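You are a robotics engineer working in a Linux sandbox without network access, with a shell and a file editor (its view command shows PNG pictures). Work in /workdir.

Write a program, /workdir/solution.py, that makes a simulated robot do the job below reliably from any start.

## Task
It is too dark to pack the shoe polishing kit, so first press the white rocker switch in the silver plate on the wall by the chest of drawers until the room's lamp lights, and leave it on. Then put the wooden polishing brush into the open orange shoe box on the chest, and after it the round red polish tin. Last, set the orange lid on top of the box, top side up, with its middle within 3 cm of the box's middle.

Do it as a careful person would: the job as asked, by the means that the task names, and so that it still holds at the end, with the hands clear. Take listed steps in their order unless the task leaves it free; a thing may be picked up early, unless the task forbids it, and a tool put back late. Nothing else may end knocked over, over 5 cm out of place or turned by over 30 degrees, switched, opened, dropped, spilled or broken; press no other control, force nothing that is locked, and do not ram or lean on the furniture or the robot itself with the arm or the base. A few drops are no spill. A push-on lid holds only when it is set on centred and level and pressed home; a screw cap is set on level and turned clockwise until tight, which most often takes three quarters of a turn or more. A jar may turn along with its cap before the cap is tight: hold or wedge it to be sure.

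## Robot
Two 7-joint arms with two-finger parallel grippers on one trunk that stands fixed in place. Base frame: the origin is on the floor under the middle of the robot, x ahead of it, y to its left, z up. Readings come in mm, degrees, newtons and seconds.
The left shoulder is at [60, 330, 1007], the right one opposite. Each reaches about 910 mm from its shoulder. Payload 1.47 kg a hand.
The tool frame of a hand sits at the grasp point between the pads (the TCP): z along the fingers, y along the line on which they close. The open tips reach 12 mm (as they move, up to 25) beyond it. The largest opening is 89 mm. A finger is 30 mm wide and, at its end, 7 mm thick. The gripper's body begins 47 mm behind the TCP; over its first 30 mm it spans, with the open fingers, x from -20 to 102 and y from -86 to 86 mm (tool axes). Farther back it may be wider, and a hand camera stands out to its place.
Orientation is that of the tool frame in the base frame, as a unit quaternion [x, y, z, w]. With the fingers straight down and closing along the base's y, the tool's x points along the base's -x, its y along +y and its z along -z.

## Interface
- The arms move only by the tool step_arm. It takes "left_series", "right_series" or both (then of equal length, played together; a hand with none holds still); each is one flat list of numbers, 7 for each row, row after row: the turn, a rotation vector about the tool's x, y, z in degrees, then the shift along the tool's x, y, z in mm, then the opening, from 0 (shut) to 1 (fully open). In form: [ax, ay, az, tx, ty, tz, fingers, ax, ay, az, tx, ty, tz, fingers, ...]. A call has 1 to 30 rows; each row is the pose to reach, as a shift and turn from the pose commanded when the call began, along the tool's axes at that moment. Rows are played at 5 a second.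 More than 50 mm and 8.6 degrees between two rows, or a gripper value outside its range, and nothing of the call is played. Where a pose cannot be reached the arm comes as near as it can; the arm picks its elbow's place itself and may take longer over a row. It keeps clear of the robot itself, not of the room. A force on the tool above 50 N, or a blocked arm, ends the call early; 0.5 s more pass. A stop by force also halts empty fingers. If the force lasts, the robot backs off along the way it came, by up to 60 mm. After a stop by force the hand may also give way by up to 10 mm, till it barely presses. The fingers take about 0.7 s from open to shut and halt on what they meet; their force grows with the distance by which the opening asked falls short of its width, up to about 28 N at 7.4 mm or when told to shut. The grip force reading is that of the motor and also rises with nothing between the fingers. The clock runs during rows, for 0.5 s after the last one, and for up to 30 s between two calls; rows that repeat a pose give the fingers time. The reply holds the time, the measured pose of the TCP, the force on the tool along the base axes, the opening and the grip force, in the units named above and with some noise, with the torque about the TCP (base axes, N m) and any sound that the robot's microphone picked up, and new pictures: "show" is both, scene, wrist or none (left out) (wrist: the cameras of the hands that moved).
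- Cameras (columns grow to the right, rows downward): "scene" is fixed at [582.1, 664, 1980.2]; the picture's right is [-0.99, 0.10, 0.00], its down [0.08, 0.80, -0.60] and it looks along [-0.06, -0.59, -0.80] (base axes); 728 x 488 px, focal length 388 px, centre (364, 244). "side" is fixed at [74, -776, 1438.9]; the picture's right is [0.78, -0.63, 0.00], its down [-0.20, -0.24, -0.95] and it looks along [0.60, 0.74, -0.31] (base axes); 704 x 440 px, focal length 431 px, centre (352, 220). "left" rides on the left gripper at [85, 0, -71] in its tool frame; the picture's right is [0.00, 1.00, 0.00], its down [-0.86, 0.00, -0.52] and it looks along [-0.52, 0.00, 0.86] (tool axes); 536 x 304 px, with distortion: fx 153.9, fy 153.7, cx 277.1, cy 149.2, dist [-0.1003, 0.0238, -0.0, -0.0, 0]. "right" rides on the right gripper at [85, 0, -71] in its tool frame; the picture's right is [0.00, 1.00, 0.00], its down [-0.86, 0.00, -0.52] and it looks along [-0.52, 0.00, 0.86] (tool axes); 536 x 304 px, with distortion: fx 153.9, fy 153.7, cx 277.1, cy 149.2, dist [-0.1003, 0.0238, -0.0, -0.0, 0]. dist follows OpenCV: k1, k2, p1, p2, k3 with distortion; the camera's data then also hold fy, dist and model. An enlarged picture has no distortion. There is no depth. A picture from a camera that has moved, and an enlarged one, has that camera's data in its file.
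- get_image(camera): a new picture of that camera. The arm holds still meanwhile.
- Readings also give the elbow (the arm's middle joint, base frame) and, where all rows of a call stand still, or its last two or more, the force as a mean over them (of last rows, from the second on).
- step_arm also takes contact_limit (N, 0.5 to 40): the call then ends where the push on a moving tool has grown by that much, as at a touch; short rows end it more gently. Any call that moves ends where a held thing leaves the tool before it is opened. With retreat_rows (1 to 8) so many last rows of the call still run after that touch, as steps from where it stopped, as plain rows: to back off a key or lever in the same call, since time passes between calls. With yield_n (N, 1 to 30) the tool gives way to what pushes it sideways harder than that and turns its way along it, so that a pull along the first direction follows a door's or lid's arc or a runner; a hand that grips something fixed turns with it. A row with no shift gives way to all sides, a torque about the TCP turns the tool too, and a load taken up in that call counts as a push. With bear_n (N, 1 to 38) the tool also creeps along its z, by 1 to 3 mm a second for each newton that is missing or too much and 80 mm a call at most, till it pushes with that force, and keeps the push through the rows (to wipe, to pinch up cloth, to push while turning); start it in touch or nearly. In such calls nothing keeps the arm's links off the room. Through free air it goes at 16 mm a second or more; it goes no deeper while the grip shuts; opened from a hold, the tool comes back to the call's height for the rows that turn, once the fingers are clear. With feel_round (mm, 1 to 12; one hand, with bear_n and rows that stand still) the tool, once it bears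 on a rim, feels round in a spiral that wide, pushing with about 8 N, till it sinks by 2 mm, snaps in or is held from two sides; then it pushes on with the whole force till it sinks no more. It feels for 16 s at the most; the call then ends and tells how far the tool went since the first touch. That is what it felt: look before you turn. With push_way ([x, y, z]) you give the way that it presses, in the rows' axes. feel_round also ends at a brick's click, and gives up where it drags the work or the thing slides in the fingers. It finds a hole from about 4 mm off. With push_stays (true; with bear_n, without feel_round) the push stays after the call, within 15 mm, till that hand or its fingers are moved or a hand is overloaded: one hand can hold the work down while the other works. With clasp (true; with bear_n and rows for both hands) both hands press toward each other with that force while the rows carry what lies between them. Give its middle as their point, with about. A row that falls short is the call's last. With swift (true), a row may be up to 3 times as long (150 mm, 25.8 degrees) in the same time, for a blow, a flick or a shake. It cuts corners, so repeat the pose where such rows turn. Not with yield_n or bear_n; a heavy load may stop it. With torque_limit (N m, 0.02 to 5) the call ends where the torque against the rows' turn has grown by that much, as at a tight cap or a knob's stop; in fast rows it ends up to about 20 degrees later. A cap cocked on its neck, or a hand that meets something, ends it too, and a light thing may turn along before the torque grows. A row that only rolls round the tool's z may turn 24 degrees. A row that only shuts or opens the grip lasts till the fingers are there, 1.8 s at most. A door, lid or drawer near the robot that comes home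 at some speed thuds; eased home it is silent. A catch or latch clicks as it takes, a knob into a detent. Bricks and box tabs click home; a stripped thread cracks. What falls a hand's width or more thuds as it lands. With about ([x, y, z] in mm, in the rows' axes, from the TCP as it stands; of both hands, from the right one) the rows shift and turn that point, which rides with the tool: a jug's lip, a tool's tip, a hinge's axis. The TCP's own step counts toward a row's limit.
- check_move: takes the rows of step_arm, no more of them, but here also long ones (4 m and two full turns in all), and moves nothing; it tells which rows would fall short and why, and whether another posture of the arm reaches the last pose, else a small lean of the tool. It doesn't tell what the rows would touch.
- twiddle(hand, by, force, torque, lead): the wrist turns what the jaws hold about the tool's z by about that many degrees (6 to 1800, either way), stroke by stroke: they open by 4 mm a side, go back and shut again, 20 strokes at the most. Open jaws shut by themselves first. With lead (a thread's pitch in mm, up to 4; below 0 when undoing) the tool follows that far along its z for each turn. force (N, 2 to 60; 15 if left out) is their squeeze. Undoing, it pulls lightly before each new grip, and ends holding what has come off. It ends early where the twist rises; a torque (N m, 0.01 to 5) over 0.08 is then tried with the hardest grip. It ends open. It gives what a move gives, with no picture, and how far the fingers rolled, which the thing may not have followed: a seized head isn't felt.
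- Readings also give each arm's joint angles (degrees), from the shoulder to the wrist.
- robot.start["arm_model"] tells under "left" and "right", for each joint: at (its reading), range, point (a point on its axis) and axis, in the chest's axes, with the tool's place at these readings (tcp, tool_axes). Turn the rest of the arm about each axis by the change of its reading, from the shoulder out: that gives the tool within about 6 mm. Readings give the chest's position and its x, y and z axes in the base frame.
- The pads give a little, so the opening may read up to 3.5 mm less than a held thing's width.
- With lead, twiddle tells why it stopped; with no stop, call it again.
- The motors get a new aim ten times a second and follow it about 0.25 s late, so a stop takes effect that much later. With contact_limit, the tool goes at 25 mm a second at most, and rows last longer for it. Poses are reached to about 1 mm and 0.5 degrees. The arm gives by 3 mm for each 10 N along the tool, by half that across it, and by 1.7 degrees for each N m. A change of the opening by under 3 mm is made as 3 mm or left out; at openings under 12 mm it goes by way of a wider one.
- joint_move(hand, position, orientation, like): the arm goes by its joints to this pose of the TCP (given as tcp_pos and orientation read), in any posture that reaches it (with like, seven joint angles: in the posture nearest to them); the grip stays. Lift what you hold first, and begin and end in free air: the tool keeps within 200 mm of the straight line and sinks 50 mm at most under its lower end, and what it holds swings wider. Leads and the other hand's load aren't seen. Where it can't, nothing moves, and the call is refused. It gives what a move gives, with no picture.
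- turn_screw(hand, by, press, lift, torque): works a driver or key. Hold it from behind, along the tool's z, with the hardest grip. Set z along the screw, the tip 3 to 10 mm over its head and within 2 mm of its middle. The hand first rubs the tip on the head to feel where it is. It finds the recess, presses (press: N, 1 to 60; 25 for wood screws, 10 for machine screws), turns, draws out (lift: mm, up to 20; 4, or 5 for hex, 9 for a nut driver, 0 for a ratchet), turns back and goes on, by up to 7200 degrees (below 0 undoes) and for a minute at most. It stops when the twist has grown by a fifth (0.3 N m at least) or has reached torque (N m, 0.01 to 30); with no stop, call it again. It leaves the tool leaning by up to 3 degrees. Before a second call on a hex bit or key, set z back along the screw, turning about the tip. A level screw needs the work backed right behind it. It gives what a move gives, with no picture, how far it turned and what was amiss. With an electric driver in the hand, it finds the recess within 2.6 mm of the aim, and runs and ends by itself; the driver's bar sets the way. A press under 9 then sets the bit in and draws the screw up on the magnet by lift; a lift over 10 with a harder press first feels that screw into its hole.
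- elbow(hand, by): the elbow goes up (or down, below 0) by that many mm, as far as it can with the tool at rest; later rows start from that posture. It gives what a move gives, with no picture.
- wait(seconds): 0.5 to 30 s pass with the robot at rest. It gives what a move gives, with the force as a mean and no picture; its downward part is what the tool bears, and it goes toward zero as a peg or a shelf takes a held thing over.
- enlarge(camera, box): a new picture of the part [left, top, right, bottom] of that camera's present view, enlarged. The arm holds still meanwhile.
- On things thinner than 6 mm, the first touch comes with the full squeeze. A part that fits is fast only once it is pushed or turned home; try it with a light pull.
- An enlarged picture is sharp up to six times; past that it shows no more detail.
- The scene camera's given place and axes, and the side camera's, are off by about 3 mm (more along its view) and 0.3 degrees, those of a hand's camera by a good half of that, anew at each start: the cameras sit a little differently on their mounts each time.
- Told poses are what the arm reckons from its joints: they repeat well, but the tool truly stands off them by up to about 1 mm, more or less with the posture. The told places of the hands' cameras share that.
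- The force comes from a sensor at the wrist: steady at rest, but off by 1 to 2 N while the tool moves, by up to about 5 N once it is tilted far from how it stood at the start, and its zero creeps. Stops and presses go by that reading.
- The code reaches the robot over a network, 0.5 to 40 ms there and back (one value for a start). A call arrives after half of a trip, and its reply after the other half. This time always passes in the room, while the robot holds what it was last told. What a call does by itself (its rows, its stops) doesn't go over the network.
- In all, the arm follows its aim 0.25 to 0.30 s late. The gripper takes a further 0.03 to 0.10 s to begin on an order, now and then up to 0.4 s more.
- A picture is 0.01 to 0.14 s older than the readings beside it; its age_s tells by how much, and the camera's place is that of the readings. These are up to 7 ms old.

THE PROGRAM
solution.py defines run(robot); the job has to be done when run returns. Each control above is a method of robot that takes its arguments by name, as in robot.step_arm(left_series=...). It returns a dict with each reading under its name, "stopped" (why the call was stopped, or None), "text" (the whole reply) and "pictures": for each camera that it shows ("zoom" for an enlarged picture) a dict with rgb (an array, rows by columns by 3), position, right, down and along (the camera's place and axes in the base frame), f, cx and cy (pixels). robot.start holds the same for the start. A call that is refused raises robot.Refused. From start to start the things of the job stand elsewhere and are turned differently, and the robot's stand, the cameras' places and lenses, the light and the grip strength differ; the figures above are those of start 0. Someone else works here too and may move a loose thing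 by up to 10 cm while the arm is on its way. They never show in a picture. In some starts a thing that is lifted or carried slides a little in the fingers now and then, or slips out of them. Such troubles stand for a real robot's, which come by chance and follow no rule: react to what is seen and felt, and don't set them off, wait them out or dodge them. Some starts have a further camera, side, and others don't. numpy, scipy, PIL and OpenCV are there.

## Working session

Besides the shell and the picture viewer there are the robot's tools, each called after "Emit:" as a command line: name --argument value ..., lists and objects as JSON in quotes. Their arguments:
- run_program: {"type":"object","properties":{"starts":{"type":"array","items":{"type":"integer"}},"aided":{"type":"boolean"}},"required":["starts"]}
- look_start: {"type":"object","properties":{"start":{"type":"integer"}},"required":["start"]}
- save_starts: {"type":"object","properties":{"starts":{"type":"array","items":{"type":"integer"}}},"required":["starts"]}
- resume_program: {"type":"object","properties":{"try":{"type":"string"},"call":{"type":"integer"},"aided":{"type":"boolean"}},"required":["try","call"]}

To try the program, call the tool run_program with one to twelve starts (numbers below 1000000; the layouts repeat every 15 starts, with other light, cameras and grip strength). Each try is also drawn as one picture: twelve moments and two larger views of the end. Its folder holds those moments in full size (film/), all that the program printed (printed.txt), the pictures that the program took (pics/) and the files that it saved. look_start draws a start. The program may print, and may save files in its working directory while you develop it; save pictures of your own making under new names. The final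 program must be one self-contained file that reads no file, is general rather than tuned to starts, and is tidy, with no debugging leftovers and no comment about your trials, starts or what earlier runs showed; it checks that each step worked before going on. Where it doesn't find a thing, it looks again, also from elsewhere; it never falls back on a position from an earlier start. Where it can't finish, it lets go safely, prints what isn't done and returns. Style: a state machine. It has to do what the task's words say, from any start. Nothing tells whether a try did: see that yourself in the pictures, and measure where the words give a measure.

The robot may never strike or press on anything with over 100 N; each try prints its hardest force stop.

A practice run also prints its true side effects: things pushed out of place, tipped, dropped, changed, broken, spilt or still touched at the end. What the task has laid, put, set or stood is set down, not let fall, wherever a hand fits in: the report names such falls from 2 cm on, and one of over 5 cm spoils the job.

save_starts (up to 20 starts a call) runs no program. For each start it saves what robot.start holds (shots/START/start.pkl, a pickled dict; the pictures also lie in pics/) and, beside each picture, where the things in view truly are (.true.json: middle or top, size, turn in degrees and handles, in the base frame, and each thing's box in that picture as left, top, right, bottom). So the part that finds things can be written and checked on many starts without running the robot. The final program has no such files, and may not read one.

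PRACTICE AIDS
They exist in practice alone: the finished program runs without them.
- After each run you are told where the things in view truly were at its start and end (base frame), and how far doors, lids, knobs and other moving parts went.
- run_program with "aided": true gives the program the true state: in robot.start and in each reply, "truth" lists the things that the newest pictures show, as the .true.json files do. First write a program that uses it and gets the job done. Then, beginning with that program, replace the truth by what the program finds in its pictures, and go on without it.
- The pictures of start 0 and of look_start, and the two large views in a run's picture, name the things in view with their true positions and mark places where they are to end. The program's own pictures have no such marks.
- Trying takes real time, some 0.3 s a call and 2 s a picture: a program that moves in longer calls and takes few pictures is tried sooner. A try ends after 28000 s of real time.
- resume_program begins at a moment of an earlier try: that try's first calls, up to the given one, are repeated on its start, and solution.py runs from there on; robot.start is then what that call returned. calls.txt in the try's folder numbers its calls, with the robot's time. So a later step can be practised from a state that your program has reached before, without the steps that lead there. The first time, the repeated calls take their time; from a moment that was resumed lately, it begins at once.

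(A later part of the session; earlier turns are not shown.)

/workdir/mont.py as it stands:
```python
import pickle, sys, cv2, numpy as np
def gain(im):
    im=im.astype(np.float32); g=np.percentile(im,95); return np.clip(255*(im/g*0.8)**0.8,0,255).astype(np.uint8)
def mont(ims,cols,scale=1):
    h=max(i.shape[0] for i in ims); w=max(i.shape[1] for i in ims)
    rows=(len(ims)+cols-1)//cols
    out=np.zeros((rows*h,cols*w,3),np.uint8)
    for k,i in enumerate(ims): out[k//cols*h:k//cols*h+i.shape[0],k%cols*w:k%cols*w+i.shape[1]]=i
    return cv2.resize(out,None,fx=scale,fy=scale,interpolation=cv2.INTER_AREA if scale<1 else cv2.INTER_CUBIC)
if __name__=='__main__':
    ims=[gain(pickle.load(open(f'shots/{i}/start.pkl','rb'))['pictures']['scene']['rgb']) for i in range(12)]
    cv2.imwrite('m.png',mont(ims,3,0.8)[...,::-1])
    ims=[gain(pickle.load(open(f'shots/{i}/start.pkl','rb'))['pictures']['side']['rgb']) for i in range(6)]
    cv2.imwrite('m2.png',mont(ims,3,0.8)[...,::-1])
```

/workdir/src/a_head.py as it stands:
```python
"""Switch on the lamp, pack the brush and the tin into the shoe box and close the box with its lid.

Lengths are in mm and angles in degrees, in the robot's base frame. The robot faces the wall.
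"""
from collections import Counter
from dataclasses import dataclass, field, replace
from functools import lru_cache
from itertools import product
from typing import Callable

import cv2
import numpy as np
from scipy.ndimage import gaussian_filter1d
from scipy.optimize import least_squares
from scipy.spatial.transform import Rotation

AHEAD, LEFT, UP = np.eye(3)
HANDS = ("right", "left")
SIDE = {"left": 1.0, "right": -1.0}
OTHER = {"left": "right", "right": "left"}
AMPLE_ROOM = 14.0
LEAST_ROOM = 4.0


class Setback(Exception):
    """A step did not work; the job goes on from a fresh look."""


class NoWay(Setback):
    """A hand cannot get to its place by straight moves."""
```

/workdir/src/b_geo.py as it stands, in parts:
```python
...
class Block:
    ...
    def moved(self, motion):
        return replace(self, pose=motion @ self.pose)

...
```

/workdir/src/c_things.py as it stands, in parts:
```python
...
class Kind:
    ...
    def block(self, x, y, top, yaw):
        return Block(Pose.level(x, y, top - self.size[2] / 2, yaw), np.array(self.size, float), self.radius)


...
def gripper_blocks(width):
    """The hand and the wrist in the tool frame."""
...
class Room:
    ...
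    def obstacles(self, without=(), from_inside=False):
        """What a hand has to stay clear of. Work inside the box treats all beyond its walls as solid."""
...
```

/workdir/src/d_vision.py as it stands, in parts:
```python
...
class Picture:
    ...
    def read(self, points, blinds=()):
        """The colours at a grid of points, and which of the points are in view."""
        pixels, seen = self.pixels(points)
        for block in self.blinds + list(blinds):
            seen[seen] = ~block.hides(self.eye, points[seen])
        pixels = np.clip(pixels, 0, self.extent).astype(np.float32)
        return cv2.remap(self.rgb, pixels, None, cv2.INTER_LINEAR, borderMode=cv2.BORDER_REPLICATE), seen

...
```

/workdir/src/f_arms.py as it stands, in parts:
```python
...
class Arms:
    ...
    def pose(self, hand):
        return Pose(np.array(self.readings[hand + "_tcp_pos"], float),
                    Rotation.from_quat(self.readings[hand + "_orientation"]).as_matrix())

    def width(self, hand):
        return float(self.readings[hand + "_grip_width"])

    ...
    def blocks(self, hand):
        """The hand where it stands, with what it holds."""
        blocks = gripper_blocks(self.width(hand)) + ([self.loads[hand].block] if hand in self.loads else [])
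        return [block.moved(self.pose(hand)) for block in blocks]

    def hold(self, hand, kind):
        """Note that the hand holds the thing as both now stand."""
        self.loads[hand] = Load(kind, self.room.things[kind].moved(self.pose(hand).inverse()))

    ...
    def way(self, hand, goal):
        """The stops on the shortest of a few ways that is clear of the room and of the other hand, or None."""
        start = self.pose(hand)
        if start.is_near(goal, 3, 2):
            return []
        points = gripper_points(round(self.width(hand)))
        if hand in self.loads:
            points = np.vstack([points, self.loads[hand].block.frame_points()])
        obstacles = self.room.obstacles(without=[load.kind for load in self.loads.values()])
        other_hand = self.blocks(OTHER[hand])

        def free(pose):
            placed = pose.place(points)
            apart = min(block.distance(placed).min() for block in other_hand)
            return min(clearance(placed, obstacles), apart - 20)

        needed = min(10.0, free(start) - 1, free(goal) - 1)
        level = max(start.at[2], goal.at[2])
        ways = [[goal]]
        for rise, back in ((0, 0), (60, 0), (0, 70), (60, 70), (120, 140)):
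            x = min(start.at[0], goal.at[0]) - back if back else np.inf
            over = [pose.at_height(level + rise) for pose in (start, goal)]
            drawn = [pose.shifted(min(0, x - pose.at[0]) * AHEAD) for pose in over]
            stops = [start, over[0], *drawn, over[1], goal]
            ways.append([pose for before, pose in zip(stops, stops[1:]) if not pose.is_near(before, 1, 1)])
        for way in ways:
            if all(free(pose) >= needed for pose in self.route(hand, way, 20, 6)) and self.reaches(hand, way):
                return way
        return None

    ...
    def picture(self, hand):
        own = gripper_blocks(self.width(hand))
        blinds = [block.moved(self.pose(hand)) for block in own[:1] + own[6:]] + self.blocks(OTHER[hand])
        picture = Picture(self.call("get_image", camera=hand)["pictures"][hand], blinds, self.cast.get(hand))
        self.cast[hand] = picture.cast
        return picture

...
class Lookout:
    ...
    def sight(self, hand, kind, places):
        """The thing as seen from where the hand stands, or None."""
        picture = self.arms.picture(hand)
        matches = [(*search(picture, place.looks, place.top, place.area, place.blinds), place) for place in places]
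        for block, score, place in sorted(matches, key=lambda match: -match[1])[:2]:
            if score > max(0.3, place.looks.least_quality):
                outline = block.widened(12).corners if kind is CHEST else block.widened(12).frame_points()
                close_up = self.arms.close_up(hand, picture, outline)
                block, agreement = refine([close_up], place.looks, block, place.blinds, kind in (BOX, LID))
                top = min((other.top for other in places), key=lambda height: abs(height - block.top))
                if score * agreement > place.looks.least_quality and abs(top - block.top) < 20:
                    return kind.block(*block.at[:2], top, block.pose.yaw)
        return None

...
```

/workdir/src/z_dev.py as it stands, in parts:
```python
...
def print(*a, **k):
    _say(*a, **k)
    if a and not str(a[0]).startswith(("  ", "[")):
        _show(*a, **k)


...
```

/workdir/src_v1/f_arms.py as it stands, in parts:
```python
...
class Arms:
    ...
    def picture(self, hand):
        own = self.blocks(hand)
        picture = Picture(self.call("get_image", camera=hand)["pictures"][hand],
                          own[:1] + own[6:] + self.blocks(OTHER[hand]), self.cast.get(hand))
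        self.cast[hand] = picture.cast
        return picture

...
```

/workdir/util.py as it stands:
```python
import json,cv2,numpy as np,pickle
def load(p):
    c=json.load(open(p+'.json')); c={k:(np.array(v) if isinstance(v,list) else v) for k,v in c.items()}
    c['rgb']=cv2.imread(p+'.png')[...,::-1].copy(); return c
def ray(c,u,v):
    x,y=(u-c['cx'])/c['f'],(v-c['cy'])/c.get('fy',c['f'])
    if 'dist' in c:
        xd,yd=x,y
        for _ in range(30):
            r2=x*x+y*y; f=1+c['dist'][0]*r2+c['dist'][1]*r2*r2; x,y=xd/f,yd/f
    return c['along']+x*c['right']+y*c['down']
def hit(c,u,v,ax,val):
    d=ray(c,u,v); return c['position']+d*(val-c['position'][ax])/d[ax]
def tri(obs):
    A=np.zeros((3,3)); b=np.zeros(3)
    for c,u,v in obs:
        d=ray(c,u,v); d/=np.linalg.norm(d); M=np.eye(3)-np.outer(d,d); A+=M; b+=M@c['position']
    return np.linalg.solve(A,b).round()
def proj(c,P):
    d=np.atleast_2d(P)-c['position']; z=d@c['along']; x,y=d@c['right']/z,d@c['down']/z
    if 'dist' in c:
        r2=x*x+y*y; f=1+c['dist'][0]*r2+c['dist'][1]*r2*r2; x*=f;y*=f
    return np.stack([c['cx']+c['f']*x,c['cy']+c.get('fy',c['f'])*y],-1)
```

```bash
cd /workdir; cat > lg.sh <<'E'
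#!/bin/sh
# lg.sh run pattern-from [lines]: compact log
grep -vE "> search|enlarge" runs/$1/log.txt | sed -E 's/ F=\[[^]]*\]//g; s/step_arm//; s/\.0([],; ])/\1/g; s/median [0-9.]+ truth://; s/get_image \{.camera.: (.*)\}/\1/; s/stopped in row ([0-9]+).*/STOP row \1/; s/.contact_limit.: /lim /; s/ \[[0-9.]+s\]//' | awk -v pat="$2" -v n="${3:-60}" '$0~pat&&!f{f=1} f&&c<n{print; c++}' | cut -c1-${4:-210}
E
chmod +x lg.sh; for s in 0 4 13; do echo == $s; grep -E "^  > [a-z_]+ -> [a-z_]+ |Trying|covered" runs/025_start$s/log.txt | awk '{printf "%s ", ($1==">")?($2=="covered_box_has_moved"?"cov="$4:$2):"!!"}'; echo; done; ./lg.sh 025_start4 "pinch_lid ->" 70
```

```text
== 0
find_switch press_switch next_goal find_item reach_item take_item stow_item find_item next_goal find_item reach_item take_item stow_item find_item next_goal find_lid reach_lid pinch_lid carry_lid lay_lid find_lid reach_lid pinch_lid carry_lid lay_lid find_lid reach_lid pinch_lid carry_lid lay_lid find_lid reach_lid !! recover find_lid reach_lid pinch_lid carry_lid lay_lid find_lid reach_lid pinch_lid carry_lid lay_lid find_lid reach_lid pinch_lid carry_lid lay_lid find_lid reach_lid pinch_lid carry_lid lay_lid find_lid reach_lid pinch_lid carry_lid lay_lid find_lid reach_lid pinch_lid carry_lid lay_lid find_lid reach_lid pinch_lid cov=False carry_lid lay_lid cov=False find_lid clasp_lid seat_lid find_lid 
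== 4
find_switch press_switch next_goal find_item reach_item take_item stow_item find_item next_goal find_item reach_item take_item reach_item take_item stow_item find_item next_goal find_lid reach_lid pinch_lid carry_lid lay_lid find_lid reach_lid pinch_lid carry_lid lay_lid find_lid reach_lid pinch_lid carry_lid lay_lid find_lid reach_lid pinch_lid carry_lid lay_lid find_lid reach_lid pinch_lid carry_lid lay_lid find_lid reach_lid pinch_lid carry_lid lay_lid find_lid reach_lid pinch_lid carry_lid lay_lid find_lid reach_lid pinch_lid carry_lid lay_lid find_lid reach_lid pinch_lid cov=False carry_lid lay_lid cov=False find_lid clasp_lid seat_lid find_lid 
== 13
find_switch press_switch next_goal find_item reach_item take_item stow_item find_item next_goal find_item reach_item take_item stow_item find_item next_goal find_lid make_room find_lid reach_lid pinch_lid carry_lid lay_lid find_lid reach_lid pinch_lid carry_lid lay_lid find_lid reach_lid pinch_lid carry_lid lay_lid find_lid reach_lid pinch_lid carry_lid lay_lid find_lid reach_lid pinch_lid carry_lid lay_lid find_lid reach_lid pinch_lid carry_lid lay_lid find_lid reach_lid pinch_lid carry_lid lay_lid !! recover find_lid reach_lid pinch_lid carry_lid lay_lid find_lid reach_lid pinch_lid carry_lid lay_lid find_lid reach_lid pinch_lid carry_lid lay_lid find_lid reach_lid pinch_lid carry_lid lay_lid find_lid reach_lid pinch_lid carry_lid lay_lid find_lid reach_lid pinch_lid cov=False carry_lid lay_lid cov=False find_lid clasp_lid seat_lid 
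  > pinch_lid -> carry_lid
    brush [472, 107, 882] 20; box [536, 80, 918] -180; tin [634, 99, 875] 78; lid [537, 368, 1026] 90; #148 'right'
  > refine lid -> (<[536.8, 370.7, 1022.5] yaw -90.0>, 0.000)
  > look_again right lid -> None
  > carry_lid -> lay_lid
#150 t=180  {lim 10} | l n=30 [440, 527.5, 908.9] [46, -1, -90] w=35.5 q=[-19, 36, -48, 128, 87, 119, -67]  
#151 t=182  {lim 10} | l n=6 [440, 526.5, 886.8] [46, -1, -90] w=35.5 q=[-20, 39, -46, 127, 88, 120, -70]  
#152 t=183  {lim 2.5} | l n=7 [439.8, 526.6, 884.7] [46, -1, -90] w=35.5 q=[-20, 39, -45, 127, 88, 120, -70] STOP row 3
#153 t=184  {lim 2.5} | l n=7 [439.8, 526.6, 884.7] [46, -1, -90] w=35.5 q=[-20, 39, -45, 127, 88, 120, -70] STOP row 2
#154 t=186   | l n=2 [439.8, 526.6, 884.7] [46, -1, -90] w=65.9 q=[-20, 39, -45, 127, 88, 120, -70]  
#155 t=186   | l n=2 [411, 554.6, 884.6] [46, -1, -90] w=65.9 q=[-26, 42, -46, 124, 84, 123, -72]  
  > lay_lid -> find_lid
#157 t=188   | l n=7 [411.3, 553, 1195.7] [46, -1, -90] w=65.6 q=[-10, -9, -56, 120, 75, 105, -25]  
#158 t=193   | l n=18 [443.1, 370.7, 1194] [-0, 31, 0] w=65.6 q=[-13, -39, 3, 126, 7, 63, -11]  
#159 t=194   | l n=2 [443, 370.5, 1194.2] [-0, 31, 0] w=89 q=[-12, -39, 2, 126, 7, 63, -12]  
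    brush [472, 107, 882] 20; box [536, 80, 918] -180; tin [634, 99, 875] 78; lid [534, 371, 878] 90; #160 'left'
  > refine lid -> (<[534.6, 371.8, 878.3] yaw -89.7>, 1.000)
  > find lid -> <[534.6, 371.8, 878] yaw -89.7>
    brush [472, 107, 882] 20; box [536, 80, 918] -180; tin [634, 99, 875] 78; lid [534, 371, 878] 90; #162 'right'
  > refine box -> (<[537, 80.2, 916.8] yaw 0.1>, 0.949)
  > find box -> <[537, 80.2, 918] yaw 0.1>
    brush [472, 107, 882] 20; box [536, 80, 918] -180; tin [634, 99, 875] 78; lid [534, 371, 878] 90; #164 'left'
  > refine box -> (<[537.4, 81.6, 920.2] yaw -0.0>, 0.862)
  > look_again left box -> True
  > find_lid -> reach_lid
  > choose -> <plan left [437.2, 527.9, 880] [45, -0, -90] w=66 m=25.3>
#167 t=197   | l n=2 [442.9, 370.5, 1194.2] [-0, 31, 0] w=65.6 q=[-12, -39, 2, 126, 7, 63, -12]  
#169 t=201   | l n=18 [408.4, 555.6, 969.5] [46, -0, -90] w=65.6 q=[-22, 27, -51, 127, 80, 120, -62]  
  > reach_lid -> pinch_lid
    brush [472, 107, 882] 20; box [536, 80, 918] -180; tin [634, 99, 875] 78; lid [534, 371, 878] 90; #170 'right'
  > refine lid -> (<[534.2, 372, 875] yaw -89.7>, 1.000)
  > look_again right lid -> True
#172 t=205  {lim 4} | l n=18 [408.3, 555.6, 880] [45, -0, -90] w=65.6 q=[-28, 42, -44, 123, 83, 122, -73]  
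    brush [472, 107, 882] 20; box [536, 80, 918] -180; tin [634, 99, 875] 78; lid [534, 371, 878] 90; #173 'right'
  > refine lid -> (<[534.3, 372, 875.1] yaw -89.7>, 1.000)
  > look_again right lid -> True
#175 t=208  {lim 4} | l n=8 [437.3, 527.4, 879.7] [46, -0, -90] w=65.6 q=[-22, 39, -44, 127, 87, 118, -71]  
#176 t=209   | l n=2 [437.5, 528.3, 879.6] [46, -0, -90] w=35.5 q=[-22, 39, -44, 127, 87, 118, -71]  
#177 t=211   | l n=6 [437.2, 527.3, 1026.3] [45, -0, -90] w=35.5 q=[-13, 12, -53, 130, 81, 110, -52]  
    brush [472, 107, 882] 20; box [536, 80, 918] -180; tin [634, 99, 875] 78; lid [533, 370, 1026] 90; #178 'right'
  > refine box -> (<[537, 80.1, 916.8] yaw 0.1>, 0.941)
  > look_again right box -> True
  > pinch_lid -> carry_lid
    brush [472, 107, 882] 20; box [536, 80, 918] -180; tin [634, 99, 875] 78; lid [533, 370, 1025] 90; #180 'right'
  > refine lid -> (<[533.5, 372.6, 1022.7] yaw -90.2>, 0.000)
  > look_again right lid -> None
  > carry_lid -> lay_lid
#182 t=218  {lim 10} | l n=30 [437.4, 527.5, 908.1] [45, 0, -90] w=35.5 q=[-20, 34, -46, 128, 86, 118, -68]  
#183 t=220  {lim 10} | l n=6 [437.5, 527.5, 886.2] [45, -0, -90] w=35.5 q=[-22, 38, -44, 127, 86, 118, -70]  
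#184 t=221  {lim 2.5} | l n=7 [437.5, 527.5, 884.2] [45, 0, -90] w=35.5 q=[-22, 38, -44, 127, 86, 118, -71] STOP row 3
#185 t=222  {lim 2.5} | l n=7 [437.4, 527.6, 884.1] [45, -0, -90] w=35.5 q=[-22, 38, -43, 127, 86, 118, -71] STOP row 2
#186 t=223   | l n=2 [437.4, 527.6, 884.1] [45, -0, -90] w=65.6 q=[-22, 38, -43, 127, 86, 118, -71]  
#187 t=224   | l n=2 [408, 554.8, 884.4] [45, 0, -90] w=65.6 q=[-27, 40, -45, 124, 82, 122, -72]  
  > lay_lid -> find_lid
#189 t=226   | l n=7 [409.1, 555.2, 1195.8] [45, 0, -90] w=65.6 q=[-13, -8, -54, 120, 75, 106, -26]  
#190 t=230   | l n=18 [443.4, 370.9, 1194.5] [0, 31, -0] w=65.6 q=[-14, -39, 3, 125, 8, 63, -12]  
#191 t=232   | l n=2 [443.5, 370.8, 1195.5] [0, 31, -0] w=89 q=[-14, -39, 3, 125, 8, 64, -12]  
    brush [472, 107, 882] 20; box [536, 80, 918] -180; tin [634, 99, 875] 78; lid [533, 371, 878] 90; #192 'left'
  > refine lid -> (<[533.2, 371.5, 878.3] yaw -90.1>, 1.000)
  > find lid -> <[533.2, 371.5, 878] yaw -90.1>
    brush [472, 107, 882] 20; box [536, 80, 918] -180; tin [634, 99, 875] 78; lid [533, 371, 878] 90; #194 'right'
  > refine box -> (<[537, 80.1, 916.8] yaw 0.1>, 0.949)
  > find box -> <[537, 80.1, 918] yaw 0.1>
    brush [472, 107, 882] 20; box [536, 80, 918] -180; tin [634, 99, 875] 78; lid [533, 371, 878] 90; #196 'left'
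  > refine box -> (<[537.2, 81.6, 920.1] yaw -0.0>, 0.860)
  > look_again left box -> True
  > find_lid -> reach_lid
  > choose -> <plan left [436.8, 528.3, 880] [45, -0, -90] w=66 m=25.7>
#199 t=234   | l n=2 [443.5, 370.8, 1195.5] [0, 31, -0] w=65.6 q=[-14, -39, 3, 125, 8, 64, -12]  
#201 t=239   | l n=18 [407.3, 557, 969.6] [45, -0, -90] w=65.6 q=[-24, 26, -49, 126, 79, 120, -61]  
```

```bash
cd /workdir && cat dev/vv.py; cat mm.py; ls runs/025_start4/pics | sed -n '1,8p'; grep -n "#148\|#149" runs/025_start4/log.txt | cut -c1-50,150-330; ls runs/025_start4/pics | wc -l
```

```text
import sys; sys.path.insert(0,'dev'); sys.path.insert(0,'.')
from lib import *
from util import load
np.set_printoptions(suppress=True,precision=1,linewidth=200)
def pics(run,n,hand):
    full=Picture(load(f'runs/{run}/pics/{n:03d}_{hand}'))
    import os
    z=f'runs/{run}/pics/{n+1:03d}_zoom'
    return full,(Picture(load(z),cast=full.cast) if os.path.exists(z+'.png') else full)
def draw(pic,kind,block,blinds=(),span=8):
    im=np.clip(pic.rgb-6,0,255).astype(np.uint8)[...,::-1].copy()
    for p in pic.pixels(block.outline(6)[0])[0]: cv2.circle(im,tuple(int(round(v)) for v in p),0,(255,255,0),-1)
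    pts=edge_points(pic,kind,block,span,list(blinds))[0]
    if len(pts):
        for p in pic.pixels(pts)[0]: cv2.circle(im,tuple(int(round(v)) for v in p),1,(255,0,255),-1)
    return im
import sys,cv2,numpy as np
from mont import mont,gain
out,cols,scale=sys.argv[1],int(sys.argv[2]),float(sys.argv[3])
ims=[]
for f in sys.argv[4:]:
    im=cv2.imread(f)
    if np.percentile(im,90)<110: im=gain(im)
    im=im.copy(); cv2.putText(im,'/'.join(f.split('/')[-3::2]),(4,14),0,0.45,(255,0,255),1)
    ims.append(im)
cv2.imwrite(out,mont(ims,cols,scale))
000_left.json
000_left.png
000_right.json
000_right.png
000_scene.json
000_scene.png
000_side.json
000_side.png
277:   median 102.0 truth: brush [472.0, 107.0, 880] 90.0; #148 get_image {'camera': 'right'}
279:#149 enlarge {'camera': 'right', 'box': [22, 4
404
```

```bash
cd /workdir && ls runs/025_start4/pics | grep -E "^14[4-9]"; sed -n 277,281p runs/025_start4/log.txt | cut -c1-250; python mm.py m.png 2 1.4 runs/025_start4/pics/148_right.png runs/025_start4/pics/149_zoom.png
```

```text
144_right.json
144_right.png
145_zoom.json
145_zoom.png
146_left.json
146_left.png
147_zoom.json
147_zoom.png
149_right.json
149_right.png
   median 102.0 truth: brush [472.0, 107.0, 882.0] 20.0; box [536.0, 80.0, 918.0] -180.0; tin [634.0, 99.0, 875.0] 78.0; lid [537.0, 368.0, 1026.0] 90.0; #148 get_image {'camera': 'right'}
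  > search lid -> (<[537.6, 358.3, 1024.4] yaw -90.0>, 0.619) [0.1s]
#149 enlarge {'camera': 'right', 'box': [22, 45, 232, 187]}
  > refine lid -> (<[536.8, 370.7, 1022.5] yaw -90.0>, 0.000) [0.1s]
  > look_again right lid -> None [0.2s][ WARN:0@0.013] global loadsave.cpp:275 findDecoder imread_('runs/025_start4/pics/148_right.png'): can't open/read file: check file path/integrity
Traceback (most recent call last):
  File "/workdir/mm.py", line 7, in <module>
    if np.percentile(im,90)<110: im=gain(im)
       ~~~~~~~~~~~~~^^^^^^^
TypeError: unsupported operand type(s) for -: 'NoneType' and 'NoneType'
```

View /workdir/m.png

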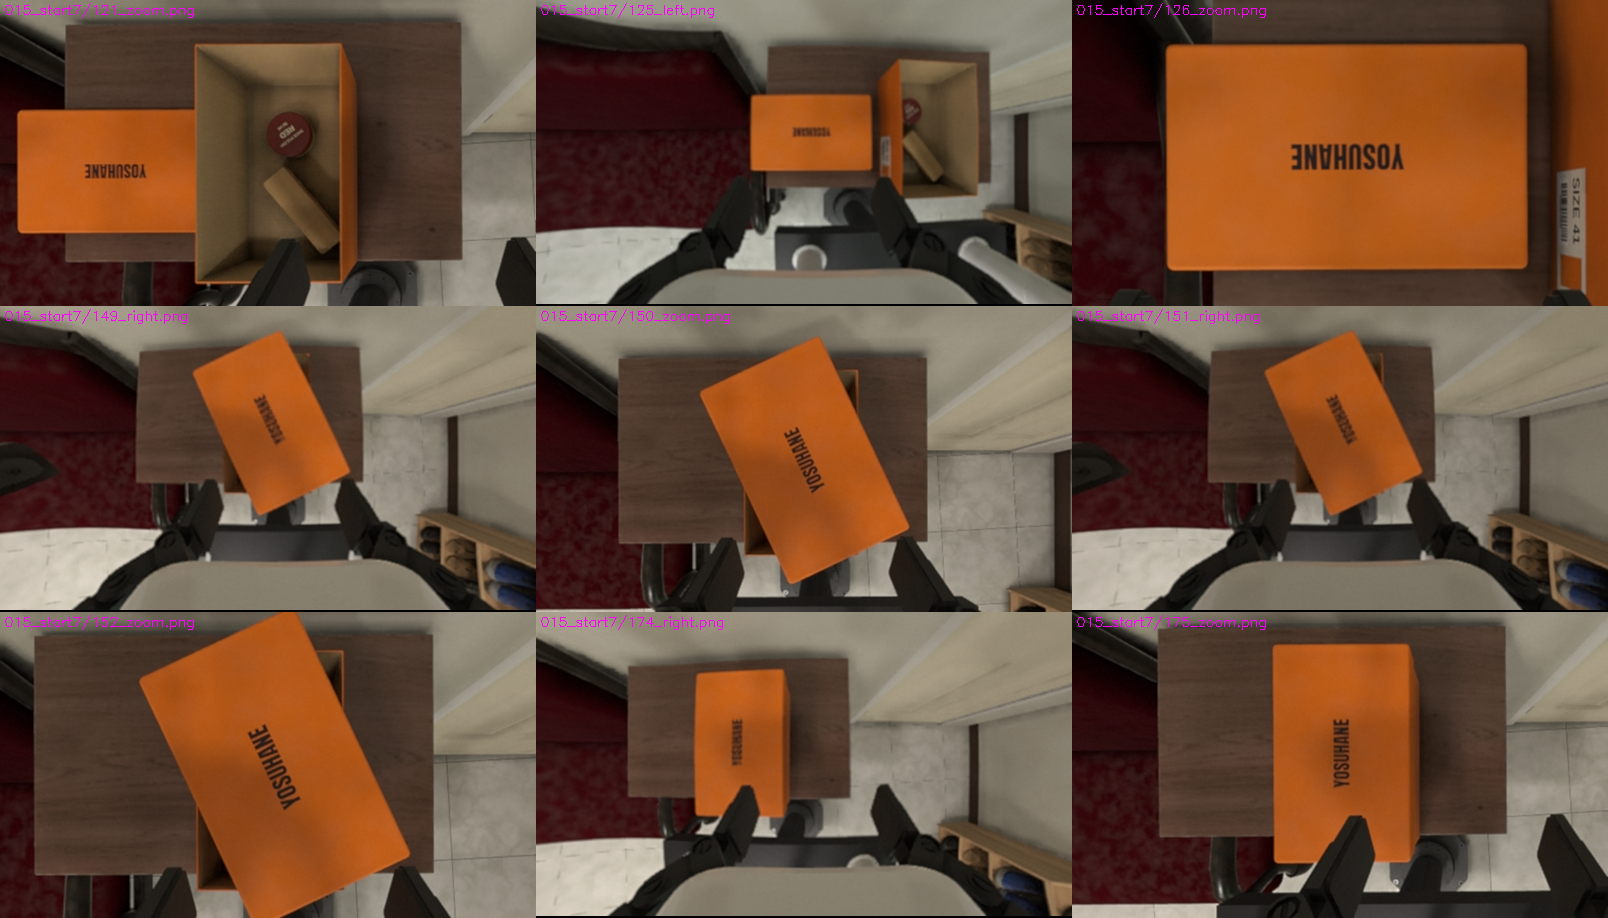

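```bash
cd /workdir && ls runs/025_start4/pics | grep -E "^1(2|3|4|5)[0-9].*png" | tr '\n' ' '; sed -n '140,152p' runs/025_start4/calls.txt; grep -E "^#14[0-9]|#14[0-9] get" runs/025_start4/log.txt | sed -E 's/.*(#14[0-9] [a-z_=0-9]+).*/\1/'
```

```text
120_zoom.png 124_right.png 125_zoom.png 130_left.png 131_zoom.png 140_right.png 141_zoom.png 142_left.png 143_zoom.png 144_right.png 145_zoom.png 146_left.png 147_zoom.png 149_right.png 150_zoom.png 151_left.png 152_zoom.png 157_right.png 158_zoom.png 140 167.7 s step_arm
141 167.7 s get_image
142 167.8 s enlarge
143 170.3 s step_arm
144 171.7 s step_arm
145 173.4 s step_arm
146 173.4 s get_image
147 173.6 s enlarge
148 173.6 s get_image
149 173.7 s enlarge
150 180.4 s step_arm
151 182.2 s step_arm
152 183.2 s step_arm
#140 t=168
#141 get_image
#142 enlarge
#143 t=170
#144 t=172
#145 t=173
#146 get_image
#147 enlarge
#148 get_image
#149 enlarge
```

```bash
cd /workdir && cat > pic.py <<'E'
import sys,glob,os
def files(run):
    calls=[int(l.split()[0]) for l in open(f'/workdir/runs/{run}/calls.txt') if l.split()[-1] in('get_image','enlarge')]
    fs=sorted((f for f in glob.glob(f'/workdir/runs/{run}/pics/*.png') if not os.path.basename(f).startswith('000')),key=lambda f:int(os.path.basename(f).split('_')[0]))
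    return calls,fs
def path(run,n):
    calls,fs=files(run)
    return fs[calls.index(n)]
if __name__=='__main__':
    run=sys.argv[1]; c,f=files(run)
    if len(c)!=len(f): print('count mismatch',len(c),len(f),file=sys.stderr)
    print(' '.join(path(run,int(n)) for n in sys.argv[2:]))
E
python pic.py 025_start4 146 147 148 149; python mm.py m.png 2 1.4 $(python pic.py 025_start4 146 147 148 149)
```

```text
/workdir/runs/025_start4/pics/166_right.png /workdir/runs/025_start4/pics/167_zoom.png /workdir/runs/025_start4/pics/168_right.png /workdir/runs/025_start4/pics/169_zoom.png
```

View /workdir/m.png

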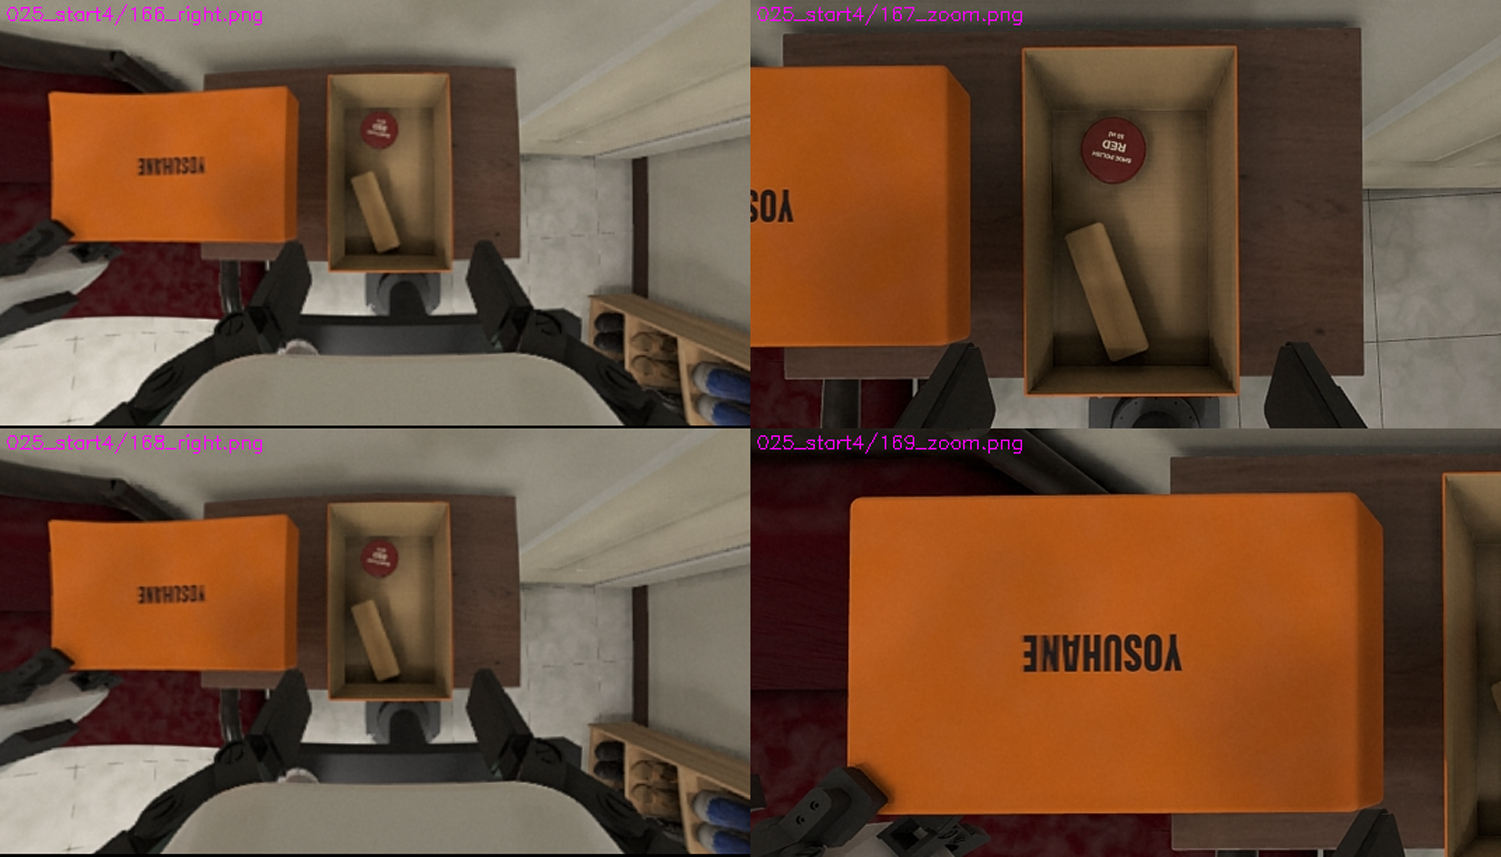

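```bash
cd /workdir && cat > ed.py <<'E'
F='/workdir/src/f_arms.py'; G='/workdir/src/g_job.py'; E='/workdir/src/e_plan.py'; A='/workdir/src/a_head.py'; B='/workdir/src/b_geo.py'; C='/workdir/src/c_things.py'; D='/workdir/src/d_vision.py'; Z='/workdir/src/z_dev.py'
def sub(path, old, new):
    s=open(path).read()
    assert s.count(old)==1,(path,old,s.count(old))
    open(path,'w').write(s.replace(old,new))
def between(path,a,b,new):
    s=open(path).read()
    i=s.index(a); j=s.index(b,i) if b else len(s)
    open(path,'w').write(s[:i]+new+s[j:])
E
python - <<'E'
from ed import *
between(F,'''        """The hand where it stands, with what it holds."""''','''    def hold(''','''        return [block.moved(self.pose(hand)) for block in gripper_blocks(self.width(hand))]

''')
sub(F,'''        obstacles = self.room.obstacles(without=[load.kind for load in self.loads.values()])
''','''        obstacles = self.room.obstacles(without=[self.loads[hand].kind] if hand in self.loads else [])
''')
sub(F,'''        own = gripper_blocks(self.width(hand))
        blinds = [block.moved(self.pose(hand)) for block in own[:1] + own[6:]] + self.blocks(OTHER[hand])
''','''        own = self.blocks(hand)
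        blinds = own[:1] + own[6:] + self.blocks(OTHER[hand])
''')
sub(F,'''        picture = self.arms.picture(hand)
        matches''','''        picture = self.arms.picture(hand)
        picture.blinds += [self.room.things[load.kind] for load in self.arms.loads.values() if load.kind is not kind]
        matches''')
E
./lg.sh 025_start0 "pinch_lid ->" 400 | grep -B14 -A22 Trying | cut -c1-200; echo; ./lg.sh 025_start13 "pinch_lid ->" 400 | grep -B8 -A5 Trying
```

```text
  > choose -> <plan left [516.1, 479.1, 880] [60, -0, -90] w=66 m=20.7>
#217 t=263   | l n=2 [443.1, 321, 1195.3] [0, 31, -0] w=66 q=[10, -40, -5, 126, -7, 63, 7]  
#219 t=268   | l n=20 [489.7, 494.2, 970.8] [60, 0, -90] w=66 q=[47, -64, -90, 146, 60, 29, -49]  
  > reach_lid -> pinch_lid
    brush [561, 22, 882] -148; box [622, 30, 918] -180; tin [684, 49, 875] 162; lid [621, 319, 878] 90; #220 'right'
  > refine lid -> (<[622.7, 320.3, 872] yaw -90.0>, 1.000)
  > look_again right lid -> True
#222 t=272  {lim 4} | l n=19 [490.4, 494.7, 879.1] [60, 0, -90] w=66 q=[54, -72, -106, 143, 56, 28, -60]  
    brush [561, 22, 882] -148; box [622, 30, 918] -180; tin [684, 49, 875] 162; lid [621, 319, 878] 90; #223 'right'
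  > refine lid -> (<[622.6, 320.1, 872] yaw -90.0>, 1.000)
  > look_again right lid -> True
#225 t=274  {lim 4} | l n=7 [516.3, 479.7, 880.4] [61, -0, -90] w=66 q=[59, -76, -104, 141, 59, 23, -63]  
#226 t=276   | l n=2 [516, 479.3, 880.1] [61, -0, -90] w=35.6 q=[59, -76, -104, 141, 59, 23, -63]  
#227 t=278   | l n=6 [516, 477.6, 1026.5] [61, -0, -90] w=0 q=[49, -64, -80, 145, 65, 23, -44] STOP row 6
Trying to set the lid on the box: the lid slipped out of the fingers.
#228 t=281  {lim 10} | l n=12 [468.1, 505.5, 1026.3] [61, -0, -90] w=0 q=[36, -61, -80, 148, 58, 33, -38]  
#229 t=282  {lim 10} | l n=5 [468, 505.1, 1050] [61, -0, -90] w=0 q=[34, -60, -76, 148, 58, 33, -34]  
  > recover -> find_lid
#231 t=287   | l n=20 [442.8, 321.1, 1195.5] [-0, 31, 0] w=0 q=[9, -40, -4, 126, -6, 63, 6]  
#232 t=288   | l n=2 [442.8, 321.5, 1195.4] [0, 31, -0] w=88.8 q=[9, -40, -5, 126, -6, 63, 6]  
    brush [561, 22, 882] -148; box [622, 30, 918] -180; tin [684, 49, 875] 162; lid [625, 322, 878] 92; #233 'right'
  > refine lid -> (<[626.5, 323.9, 872.1] yaw -87.8>, 1.000)
  > find lid -> <[626.5, 323.9, 878] yaw -87.8>
    brush [561, 22, 882] -148; box [622, 30, 918] -180; tin [684, 49, 875] 162; lid [625, 322, 878] 92; #235 'right'
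  > refine box -> (<[623.3, 30.6, 915] yaw 0.2>, 0.941)
  > find box -> <[623.3, 30.6, 918] yaw 0.2>
    brush [561, 22, 882] -148; box [622, 30, 918] -180; tin [684, 49, 875] 162; lid [625, 322, 878] 92; #237 'left'
  > refine box -> (<[622.1, 32, 918.4] yaw 0.4>, 0.868)
  > look_again left box -> True
  > find_lid -> reach_lid
  > choose -> <plan left [519.5, 477.4, 880] [62, -0, -90] w=66 m=21.3>
#240 t=291   | l n=2 [442.8, 321.5, 1195.4] [0, 31, -0] w=66 q=[9, -40, -5, 126, -6, 63, 6]  
#242 t=296   | l n=20 [484.3, 496.4, 970] [62, 0, -90] w=66 q=[45, -67, -89, 148, 60, 25, -49]  
  > reach_lid -> pinch_lid
    brush [561, 22, 882] -148; box [622, 30, 918] -180; tin [684, 49, 875] 162; lid [625, 322, 878] 92; #243 'right'
  > refine lid -> (<[626.4, 323.8, 872.2] yaw -87.8>, 1.000)
  > look_again right lid -> True

#340 t=412  {lim 10} | l n=30 [444.7, 527.5, 906.1] [62, 0, -90] w=36 q=[56, -36, -116, 143, 75, 61, -66]  
#341 t=413  {lim 10} | l n=5 [445, 528.6, 886.5] [61, 0, -90] w=35.6 q=[59, -41, -120, 142, 73, 59, -69]  
#342 t=415  {lim 2.5} | l n=7 [444.8, 528.2, 877.5] [62, 0, -90] w=35.6 q=[60, -42, -121, 142, 73, 58, -69] STOP row 6
#343 t=416  {lim 2.5} | l n=4 [444.8, 528.2, 877.5] [62, 0, -90] w=35.6 q=[60, -42, -121, 142, 72, 58, -70] STOP row 2
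#344 t=417   | l n=2 [444.7, 528.2, 877.5] [62, 1, -90] w=66 q=[60, -42, -121, 142, 72, 58, -70]  
#345 t=418   | l n=2 [409.4, 547.4, 877.2] [62, 1, -90] w=66 q=[54, -40, -123, 142, 66, 62, -67]  
  > lay_lid -> find_lid
#347 t=422   | l n=20 [343.8, 371, 1196.1] [0, 31, 0] w=66 q=[83, 73, -161, 127, 56, 113, -63]  
Trying to set the lid on the box: it found no way there; nothing moved.
  > recover -> find_lid
#348 t=428 joint_move  | l n=0 [343.7, 372.3, 1195.6] [-0, 31, -0] w=66 q=[-12, -57, -1, 133, 6, 74, -13]  
#349 t=429   | l n=2 [343.7, 372.2, 1195.6] [0, 31, -0] w=88.8 q=[-12, -57, -1, 133, 6, 74, -13]  
    brush [582, 92, 882] 30; box [519, 81, 918] -180; tin [455, 73, 875] 62; lid [550, 380, 878] 93; #350 'left'
  > refine lid -> (<[549.9, 382.5, 873.1] yaw -86.5>, 0.985)
```

```bash
cd /workdir && for s in 7 8 12 9 14; do echo == $s; ./lg.sh 025_start$s "press_switch ->" 400 190 | grep -m1 -B7 -A14 Trying | sed -E 's/q=\[.*\]//' | grep -v "refine\|find box\|find lid"; done
```

```text
== 7
#107 t=139  {lim 4} | r n=20 [722.5, -187.4, 931.7] [-0, 30, -0] w=88.9   
    brush [458, 24, 882] -150; box [524, 30, 918] 180; tin [725, -185, 871] 102; lid [524, 320, 878] 90; #108 'right'
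  > look_again right tin -> True
#110 t=142  {lim 4} | r n=9 [721.8, -186.6, 887.3] [-0, 30, -0] w=88.9   
#111 t=143   | r n=2 [721.8, -186.3, 887.8] [-0, 30, -0] w=73.7   
#112 t=145   | r n=6 [721.6, -187, 1027.3] [-0, 30, -0] w=9.1  STOP row 6
Trying to put the tin into the box: the tin slipped out of the fingers.
#113 t=146  {lim 10} | r n=5 [721.6, -187.1, 1050.3] [-0, 30, -0] w=0   
  > recover -> find_item
#115 t=149   | r n=9 [443.8, 31.2, 1195.1] [0, 31, -0] w=0   
#116 t=151 joint_move  | r n=0 [443.5, 31.2, 1195.2] [0, 31, 0] w=0   
#117 t=153   | r n=2 [443.4, 31.4, 1195.1] [0, 31, 0] w=88.9   
    brush [458, 24, 882] -150; box [524, 30, 918] 180; tin [716, -187, 871] 101; lid [524, 320, 878] 90; #118 'right'
    brush [458, 24, 882] -150; box [524, 30, 918] 180; tin [716, -187, 871] 101; lid [524, 320, 878] 90; #120 'left'
#123 t=156   | r n=4 [442.5, -139.8, 1195.6] [-0, 31, 0] w=88.9   
    brush [458, 24, 882] -150; box [524, 30, 918] 180; tin [716, -187, 871] 101; lid [524, 320, 878] 90; #124 'right'
== 8
#89 t=122  {lim 4} | r n=20 [592.4, -99.7, 931] [30, 20, -0] w=88.9   
    brush [458, 72, 882] 40; box [522, 80, 918] -180; tin [597, -100, 871] 93; lid [522, 370, 878] 90; #90 'right'
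  > look_again right tin -> True
#92 t=125  {lim 4} | r n=10 [593.9, -100.3, 884.6] [30, 20, 0] w=88.9   
#93 t=127   | r n=2 [593.9, -100.4, 884.7] [30, 20, 0] w=73.3   
#94 t=128   | r n=6 [594.3, -100.3, 1015.9] [30, 20, -0] w=0  STOP row 6
Trying to put the tin into the box: the tin slipped out of the fingers.
#95 t=130  {lim 10} | r n=7 [593.8, -100.4, 1050.5] [30, 20, -0] w=0   
  > recover -> find_item
#97 t=133   | r n=7 [443.9, 81.7, 1195.1] [-0, 31, 0] w=0   
#98 t=134   | r n=2 [443.9, 81.8, 1195.2] [-0, 31, 0] w=88.9   
    brush [458, 72, 882] 40; box [522, 80, 918] -180; tin [603, -99, 871] 90; lid [522, 370, 878] 90; #99 'right'
    brush [458, 72, 882] 40; box [522, 80, 918] -180; tin [603, -99, 871] 90; lid [522, 370, 878] 90; #101 'left'
#104 t=137   | r n=4 [444, -87.9, 1195.9] [0, 31, -0] w=88.9   
    brush [458, 72, 882] 40; box [522, 80, 918] -180; tin [603, -99, 871] 90; lid [522, 370, 878] 90; #105 'right'
  > find tin -> <[601.5, -96.8, 871] yaw 0.0>
== 12
#47 t=78  {lim 4} | r n=20 [423.4, -179, 935.8] [49, 0, -0] w=72   
    brush [422, -177, 878] -131; box [497, 30, 918] 180; tin [585, -211, 871] 69; lid [497, 320, 878] 90; #48 'right'
  > look_again right brush -> True
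#50 t=81  {lim 4} | r n=9 [423.9, -178.4, 890.6] [49, -0, -0] w=72   
#51 t=82   | r n=2 [423.7, -178.7, 891.1] [49, 0, -0] w=45.6   
#52 t=84   | r n=6 [423.7, -179.3, 998.2] [49, -0, -0] w=0  STOP row 5
Trying to put the brush into the box: the brush slipped out of the fingers.
#53 t=87  {lim 10} | r n=11 [423.6, -179.2, 1049.8] [49, -0, -0] w=0   
  > recover -> find_item
#55 t=90   | r n=11 [393.5, 29.1, 1195.6] [-0, 31, 0] w=0   
#56 t=91   | r n=2 [392.9, 29.5, 1195.7] [-0, 31, 0] w=88.8   
    brush [407, -176, 878] -129; box [497, 30, 918] 180; tin [585, -211, 871] 69; lid [497, 320, 878] 90; #57 'right'
    brush [407, -176, 878] -129; box [497, 30, 918] 180; tin [585, -211, 871] 69; lid [497, 320, 878] 90; #59 'left'
#62 t=94   | r n=4 [393.5, -143.1, 1194.4] [0, 31, -0] w=88.8   
#63 t=95 joint_move  | r n=0 [393.1, -142.4, 1195.2] [0, 31, 0] w=88.8   
    brush [407, -176, 878] -129; box [497, 30, 918] 180; tin [585, -211, 871] 69; lid [497, 320, 878] 90; #64 'right'
== 9
#47 t=74  {lim 4} | r n=20 [589.6, -120.6, 938.4] [12, 10, -0] w=72   
    brush [593, -120, 878] -167; box [610, 80, 918] -180; tin [739, -86, 871] 10; lid [610, 370, 878] 90; #48 'right'
  > look_again right brush -> True
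#50 t=77  {lim 4} | r n=9 [590.6, -121.7, 893.8] [12, 10, 0] w=72   
#51 t=79   | r n=2 [590.5, -121.6, 893.7] [12, 10, 0] w=45.6   
#52 t=80   | r n=6 [590.1, -121.3, 994.5] [12, 10, 0] w=0  STOP row 5
Trying to put the brush into the box: the brush slipped out of the fingers.
#53 t=83  {lim 10} | r n=12 [590.3, -121.2, 1049.8] [12, 10, 0] w=0   
  > recover -> find_item
#55 t=85   | r n=7 [443.8, 80.2, 1195.3] [-0, 31, 0] w=0   
#56 t=86   | r n=2 [443.7, 80.4, 1195.7] [-0, 31, -0] w=88.8   
    brush [601, -161, 882] -169 TILT 79; box [610, 80, 918] -180; tin [739, -86, 871] 10; lid [610, 370, 878] 90; #57 'right'
    brush [601, -161, 882] -169 TILT 79; box [610, 80, 918] -180; tin [739, -86, 871] 10; lid [610, 370, 878] 90; #59 'left'
#62 t=89   | r n=4 [443.1, -91.5, 1195.1] [-0, 31, 0] w=88.8   
    brush [601, -161, 882] -169 TILT 79; box [610, 80, 918] -180; tin [739, -86, 871] 10; lid [610, 370, 878] 90; #63 'right'
== 14
#89 t=118  {lim 4} | r n=20 [697.9, -182.5, 938.6] [32, 40, -8] w=88.8   
    brush [458, 20, 882] 29; box [521, 16, 918] -11; tin [704, -179, 871] 167; lid [578, 320, 878] 90; #90 'right'
  > look_again right tin -> True
#92 t=121  {lim 4} | r n=10 [698.6, -181.4, 892.4] [33, 40, -7] w=88.8   
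#93 t=123   | r n=2 [697.8, -181.1, 891.4] [33, 40, -8] w=0   
#94 t=124   | r n=2 [697.8, -181, 891.5] [33, 40, -8] w=88.8   
Trying to put the tin into the box: the fingers missed the tin.
#95 t=131  {lim 10} | r n=30 [697.6, -181.2, 1040] [33, 40, -8] w=88.8   
#96 t=132  {lim 10} | r n=2 [697.8, -181.5, 1050.6] [33, 40, -8] w=88.8   
  > recover -> find_item
#98 t=135   | r n=9 [393.8, 17.2, 1196.1] [0, 31, 0] w=88.8   
    brush [458, 20, 882] 29; box [521, 16, 918] -11; tin [632, -172, 871] 167; lid [578, 320, 878] 90; #99 'right'
    brush [458, 20, 882] 29; box [521, 16, 918] -11; tin [632, -172, 871] 167; lid [578, 320, 878] 90; #101 'left'
#104 t=138   | r n=4 [392.3, -155.1, 1194.8] [-0, 31, 0] w=88.8   
    brush [458, 20, 882] 29; box [521, 16, 918] -11; tin [632, -172, 871] 167; lid [578, 320, 878] 90; #105 'right'
  > find tin -> <[631.6, -173.3, 871] yaw 0.0>
```

```bash
cd /workdir && ./lg.sh 025_start9 "#62 t" 26 170 | sed -E 's/q=\[.*\]//'; grep -E "#(6[3-9]|7[0-9]) (get_image|enlarge)" -o runs/025_start9/log.txt | tr '\n' ' '; python mm.py m.png 2 1.4 $(python pic.py 025_start9 63 64 65 66 )
```

```text
#62 t=89   | r n=4 [443.1, -91.5, 1195.1] [-0, 31, 0] w=88.8   
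    brush [601, -161, 882] -169 TILT 79; box [610, 80, 918] -180; tin [739, -86, 871] 10; lid [610, 370, 878] 90; #63 'right'
  > refine brush -> (<[601.2, -170.9, 878.5] yaw -4.6>, 0.189)
  > refine brush -> (<[516.6, 78.4, 881.5] yaw -98.1>, 0.265)
#67 t=91   | r n=4 [442.6, 79.5, 1194.3] [0, 31, -0] w=88.8   
    brush [601, -161, 882] -169 TILT 79; box [610, 80, 918] -180; tin [739, -86, 871] 10; lid [610, 370, 878] 90; #68 'right'
  > refine brush -> (<[598.2, -158.6, 878.5] yaw 10.8>, 0.530)
  > find brush -> <[598.2, -158.6, 878.5] yaw 10.8>
    brush [601, -161, 882] -169 TILT 79; box [610, 80, 918] -180; tin [739, -86, 871] 10; lid [610, 370, 878] 90; #70 'right'
  > refine tin -> (<[734.2, -85.6, 871] yaw 0.0>, 0.985)
  > find_item -> reach_item
  > choose -> <plan right [595.6, -159.1, 893.6] [11, 10, 0] w=72 m=34.5>
#74 t=98   | r n=8 [596.6, -159, 1035.7] [11, 10, 0] w=88.8   
#75 t=100   | r n=2 [596.6, -159.1, 1035.6] [11, 10, 0] w=72   
  > reach_item -> take_item
    brush [601, -161, 882] -169 TILT 79; box [610, 80, 918] -180; tin [739, -86, 871] 10; lid [610, 370, 878] 90; #76 'left'
  > refine box -> (<[610.8, 82.3, 920.4] yaw -0.2>, 0.956)
  > look_again left box -> True
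    brush [601, -161, 882] -169 TILT 79; box [610, 80, 918] -180; tin [739, -86, 871] 10; lid [610, 370, 878] 90; #78 'right'
  > refine brush -> (<[600.5, -170.4, 878.5] yaw -1.7>, 0.265)
  > look_again right brush -> None
Trying to put the brush into the box: the brush is no longer to be seen where it was.
#80 t=102  {lim 10} | r n=3 [596.4, -158.8, 1049.5] [11, 10, 0] w=72   
  > recover -> find_item
#82 t=104   | r n=8 [444.4, 79.1, 1195.6] [-0, 31, -0] w=72   
#83 t=105   | r n=2 [443.6, 80.3, 1195.5] [-0, 31, -0] w=88.8   
#63 get_image #64 enlarge #65 enlarge #68 get_image #69 enlarge #70 get_image #71 enlarge #76 get_image #77 enlarge #78 get_image #79 enlarge Traceback (most recent call last):
  File "/workdir/pic.py", line 12, in <module>
    print(' '.join(path(run,int(n)) for n in sys.argv[2:]))
          ~~~~~~~~^^^^^^^^^^^^^^^^^^^^^^^^^^^^^^^^^^^^^^^^
  File "/workdir/pic.py", line 12, in <genexpr>
    print(' '.join(path(run,int(n)) for n in sys.argv[2:]))
                   ~~~~^^^^^^^^^^^^
  File "/workdir/pic.py", line 8, in path
    return fs[calls.index(n)]
              ~~~~~~~~~~~^^^
ValueError: 66 is not in list
Traceback (most recent call last):
  File "/workdir/mm.py", line 10, in <module>
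    cv2.imwrite(out,mont(ims,cols,scale))
                    ~~~~^^^^^^^^^^^^^^^^
  File "/workdir/mont.py", line 5, in mont
    h=max(i.shape[0] for i in ims); w=max(i.shape[1] for i in ims)
ValueError: max() iterable argument is empty
```

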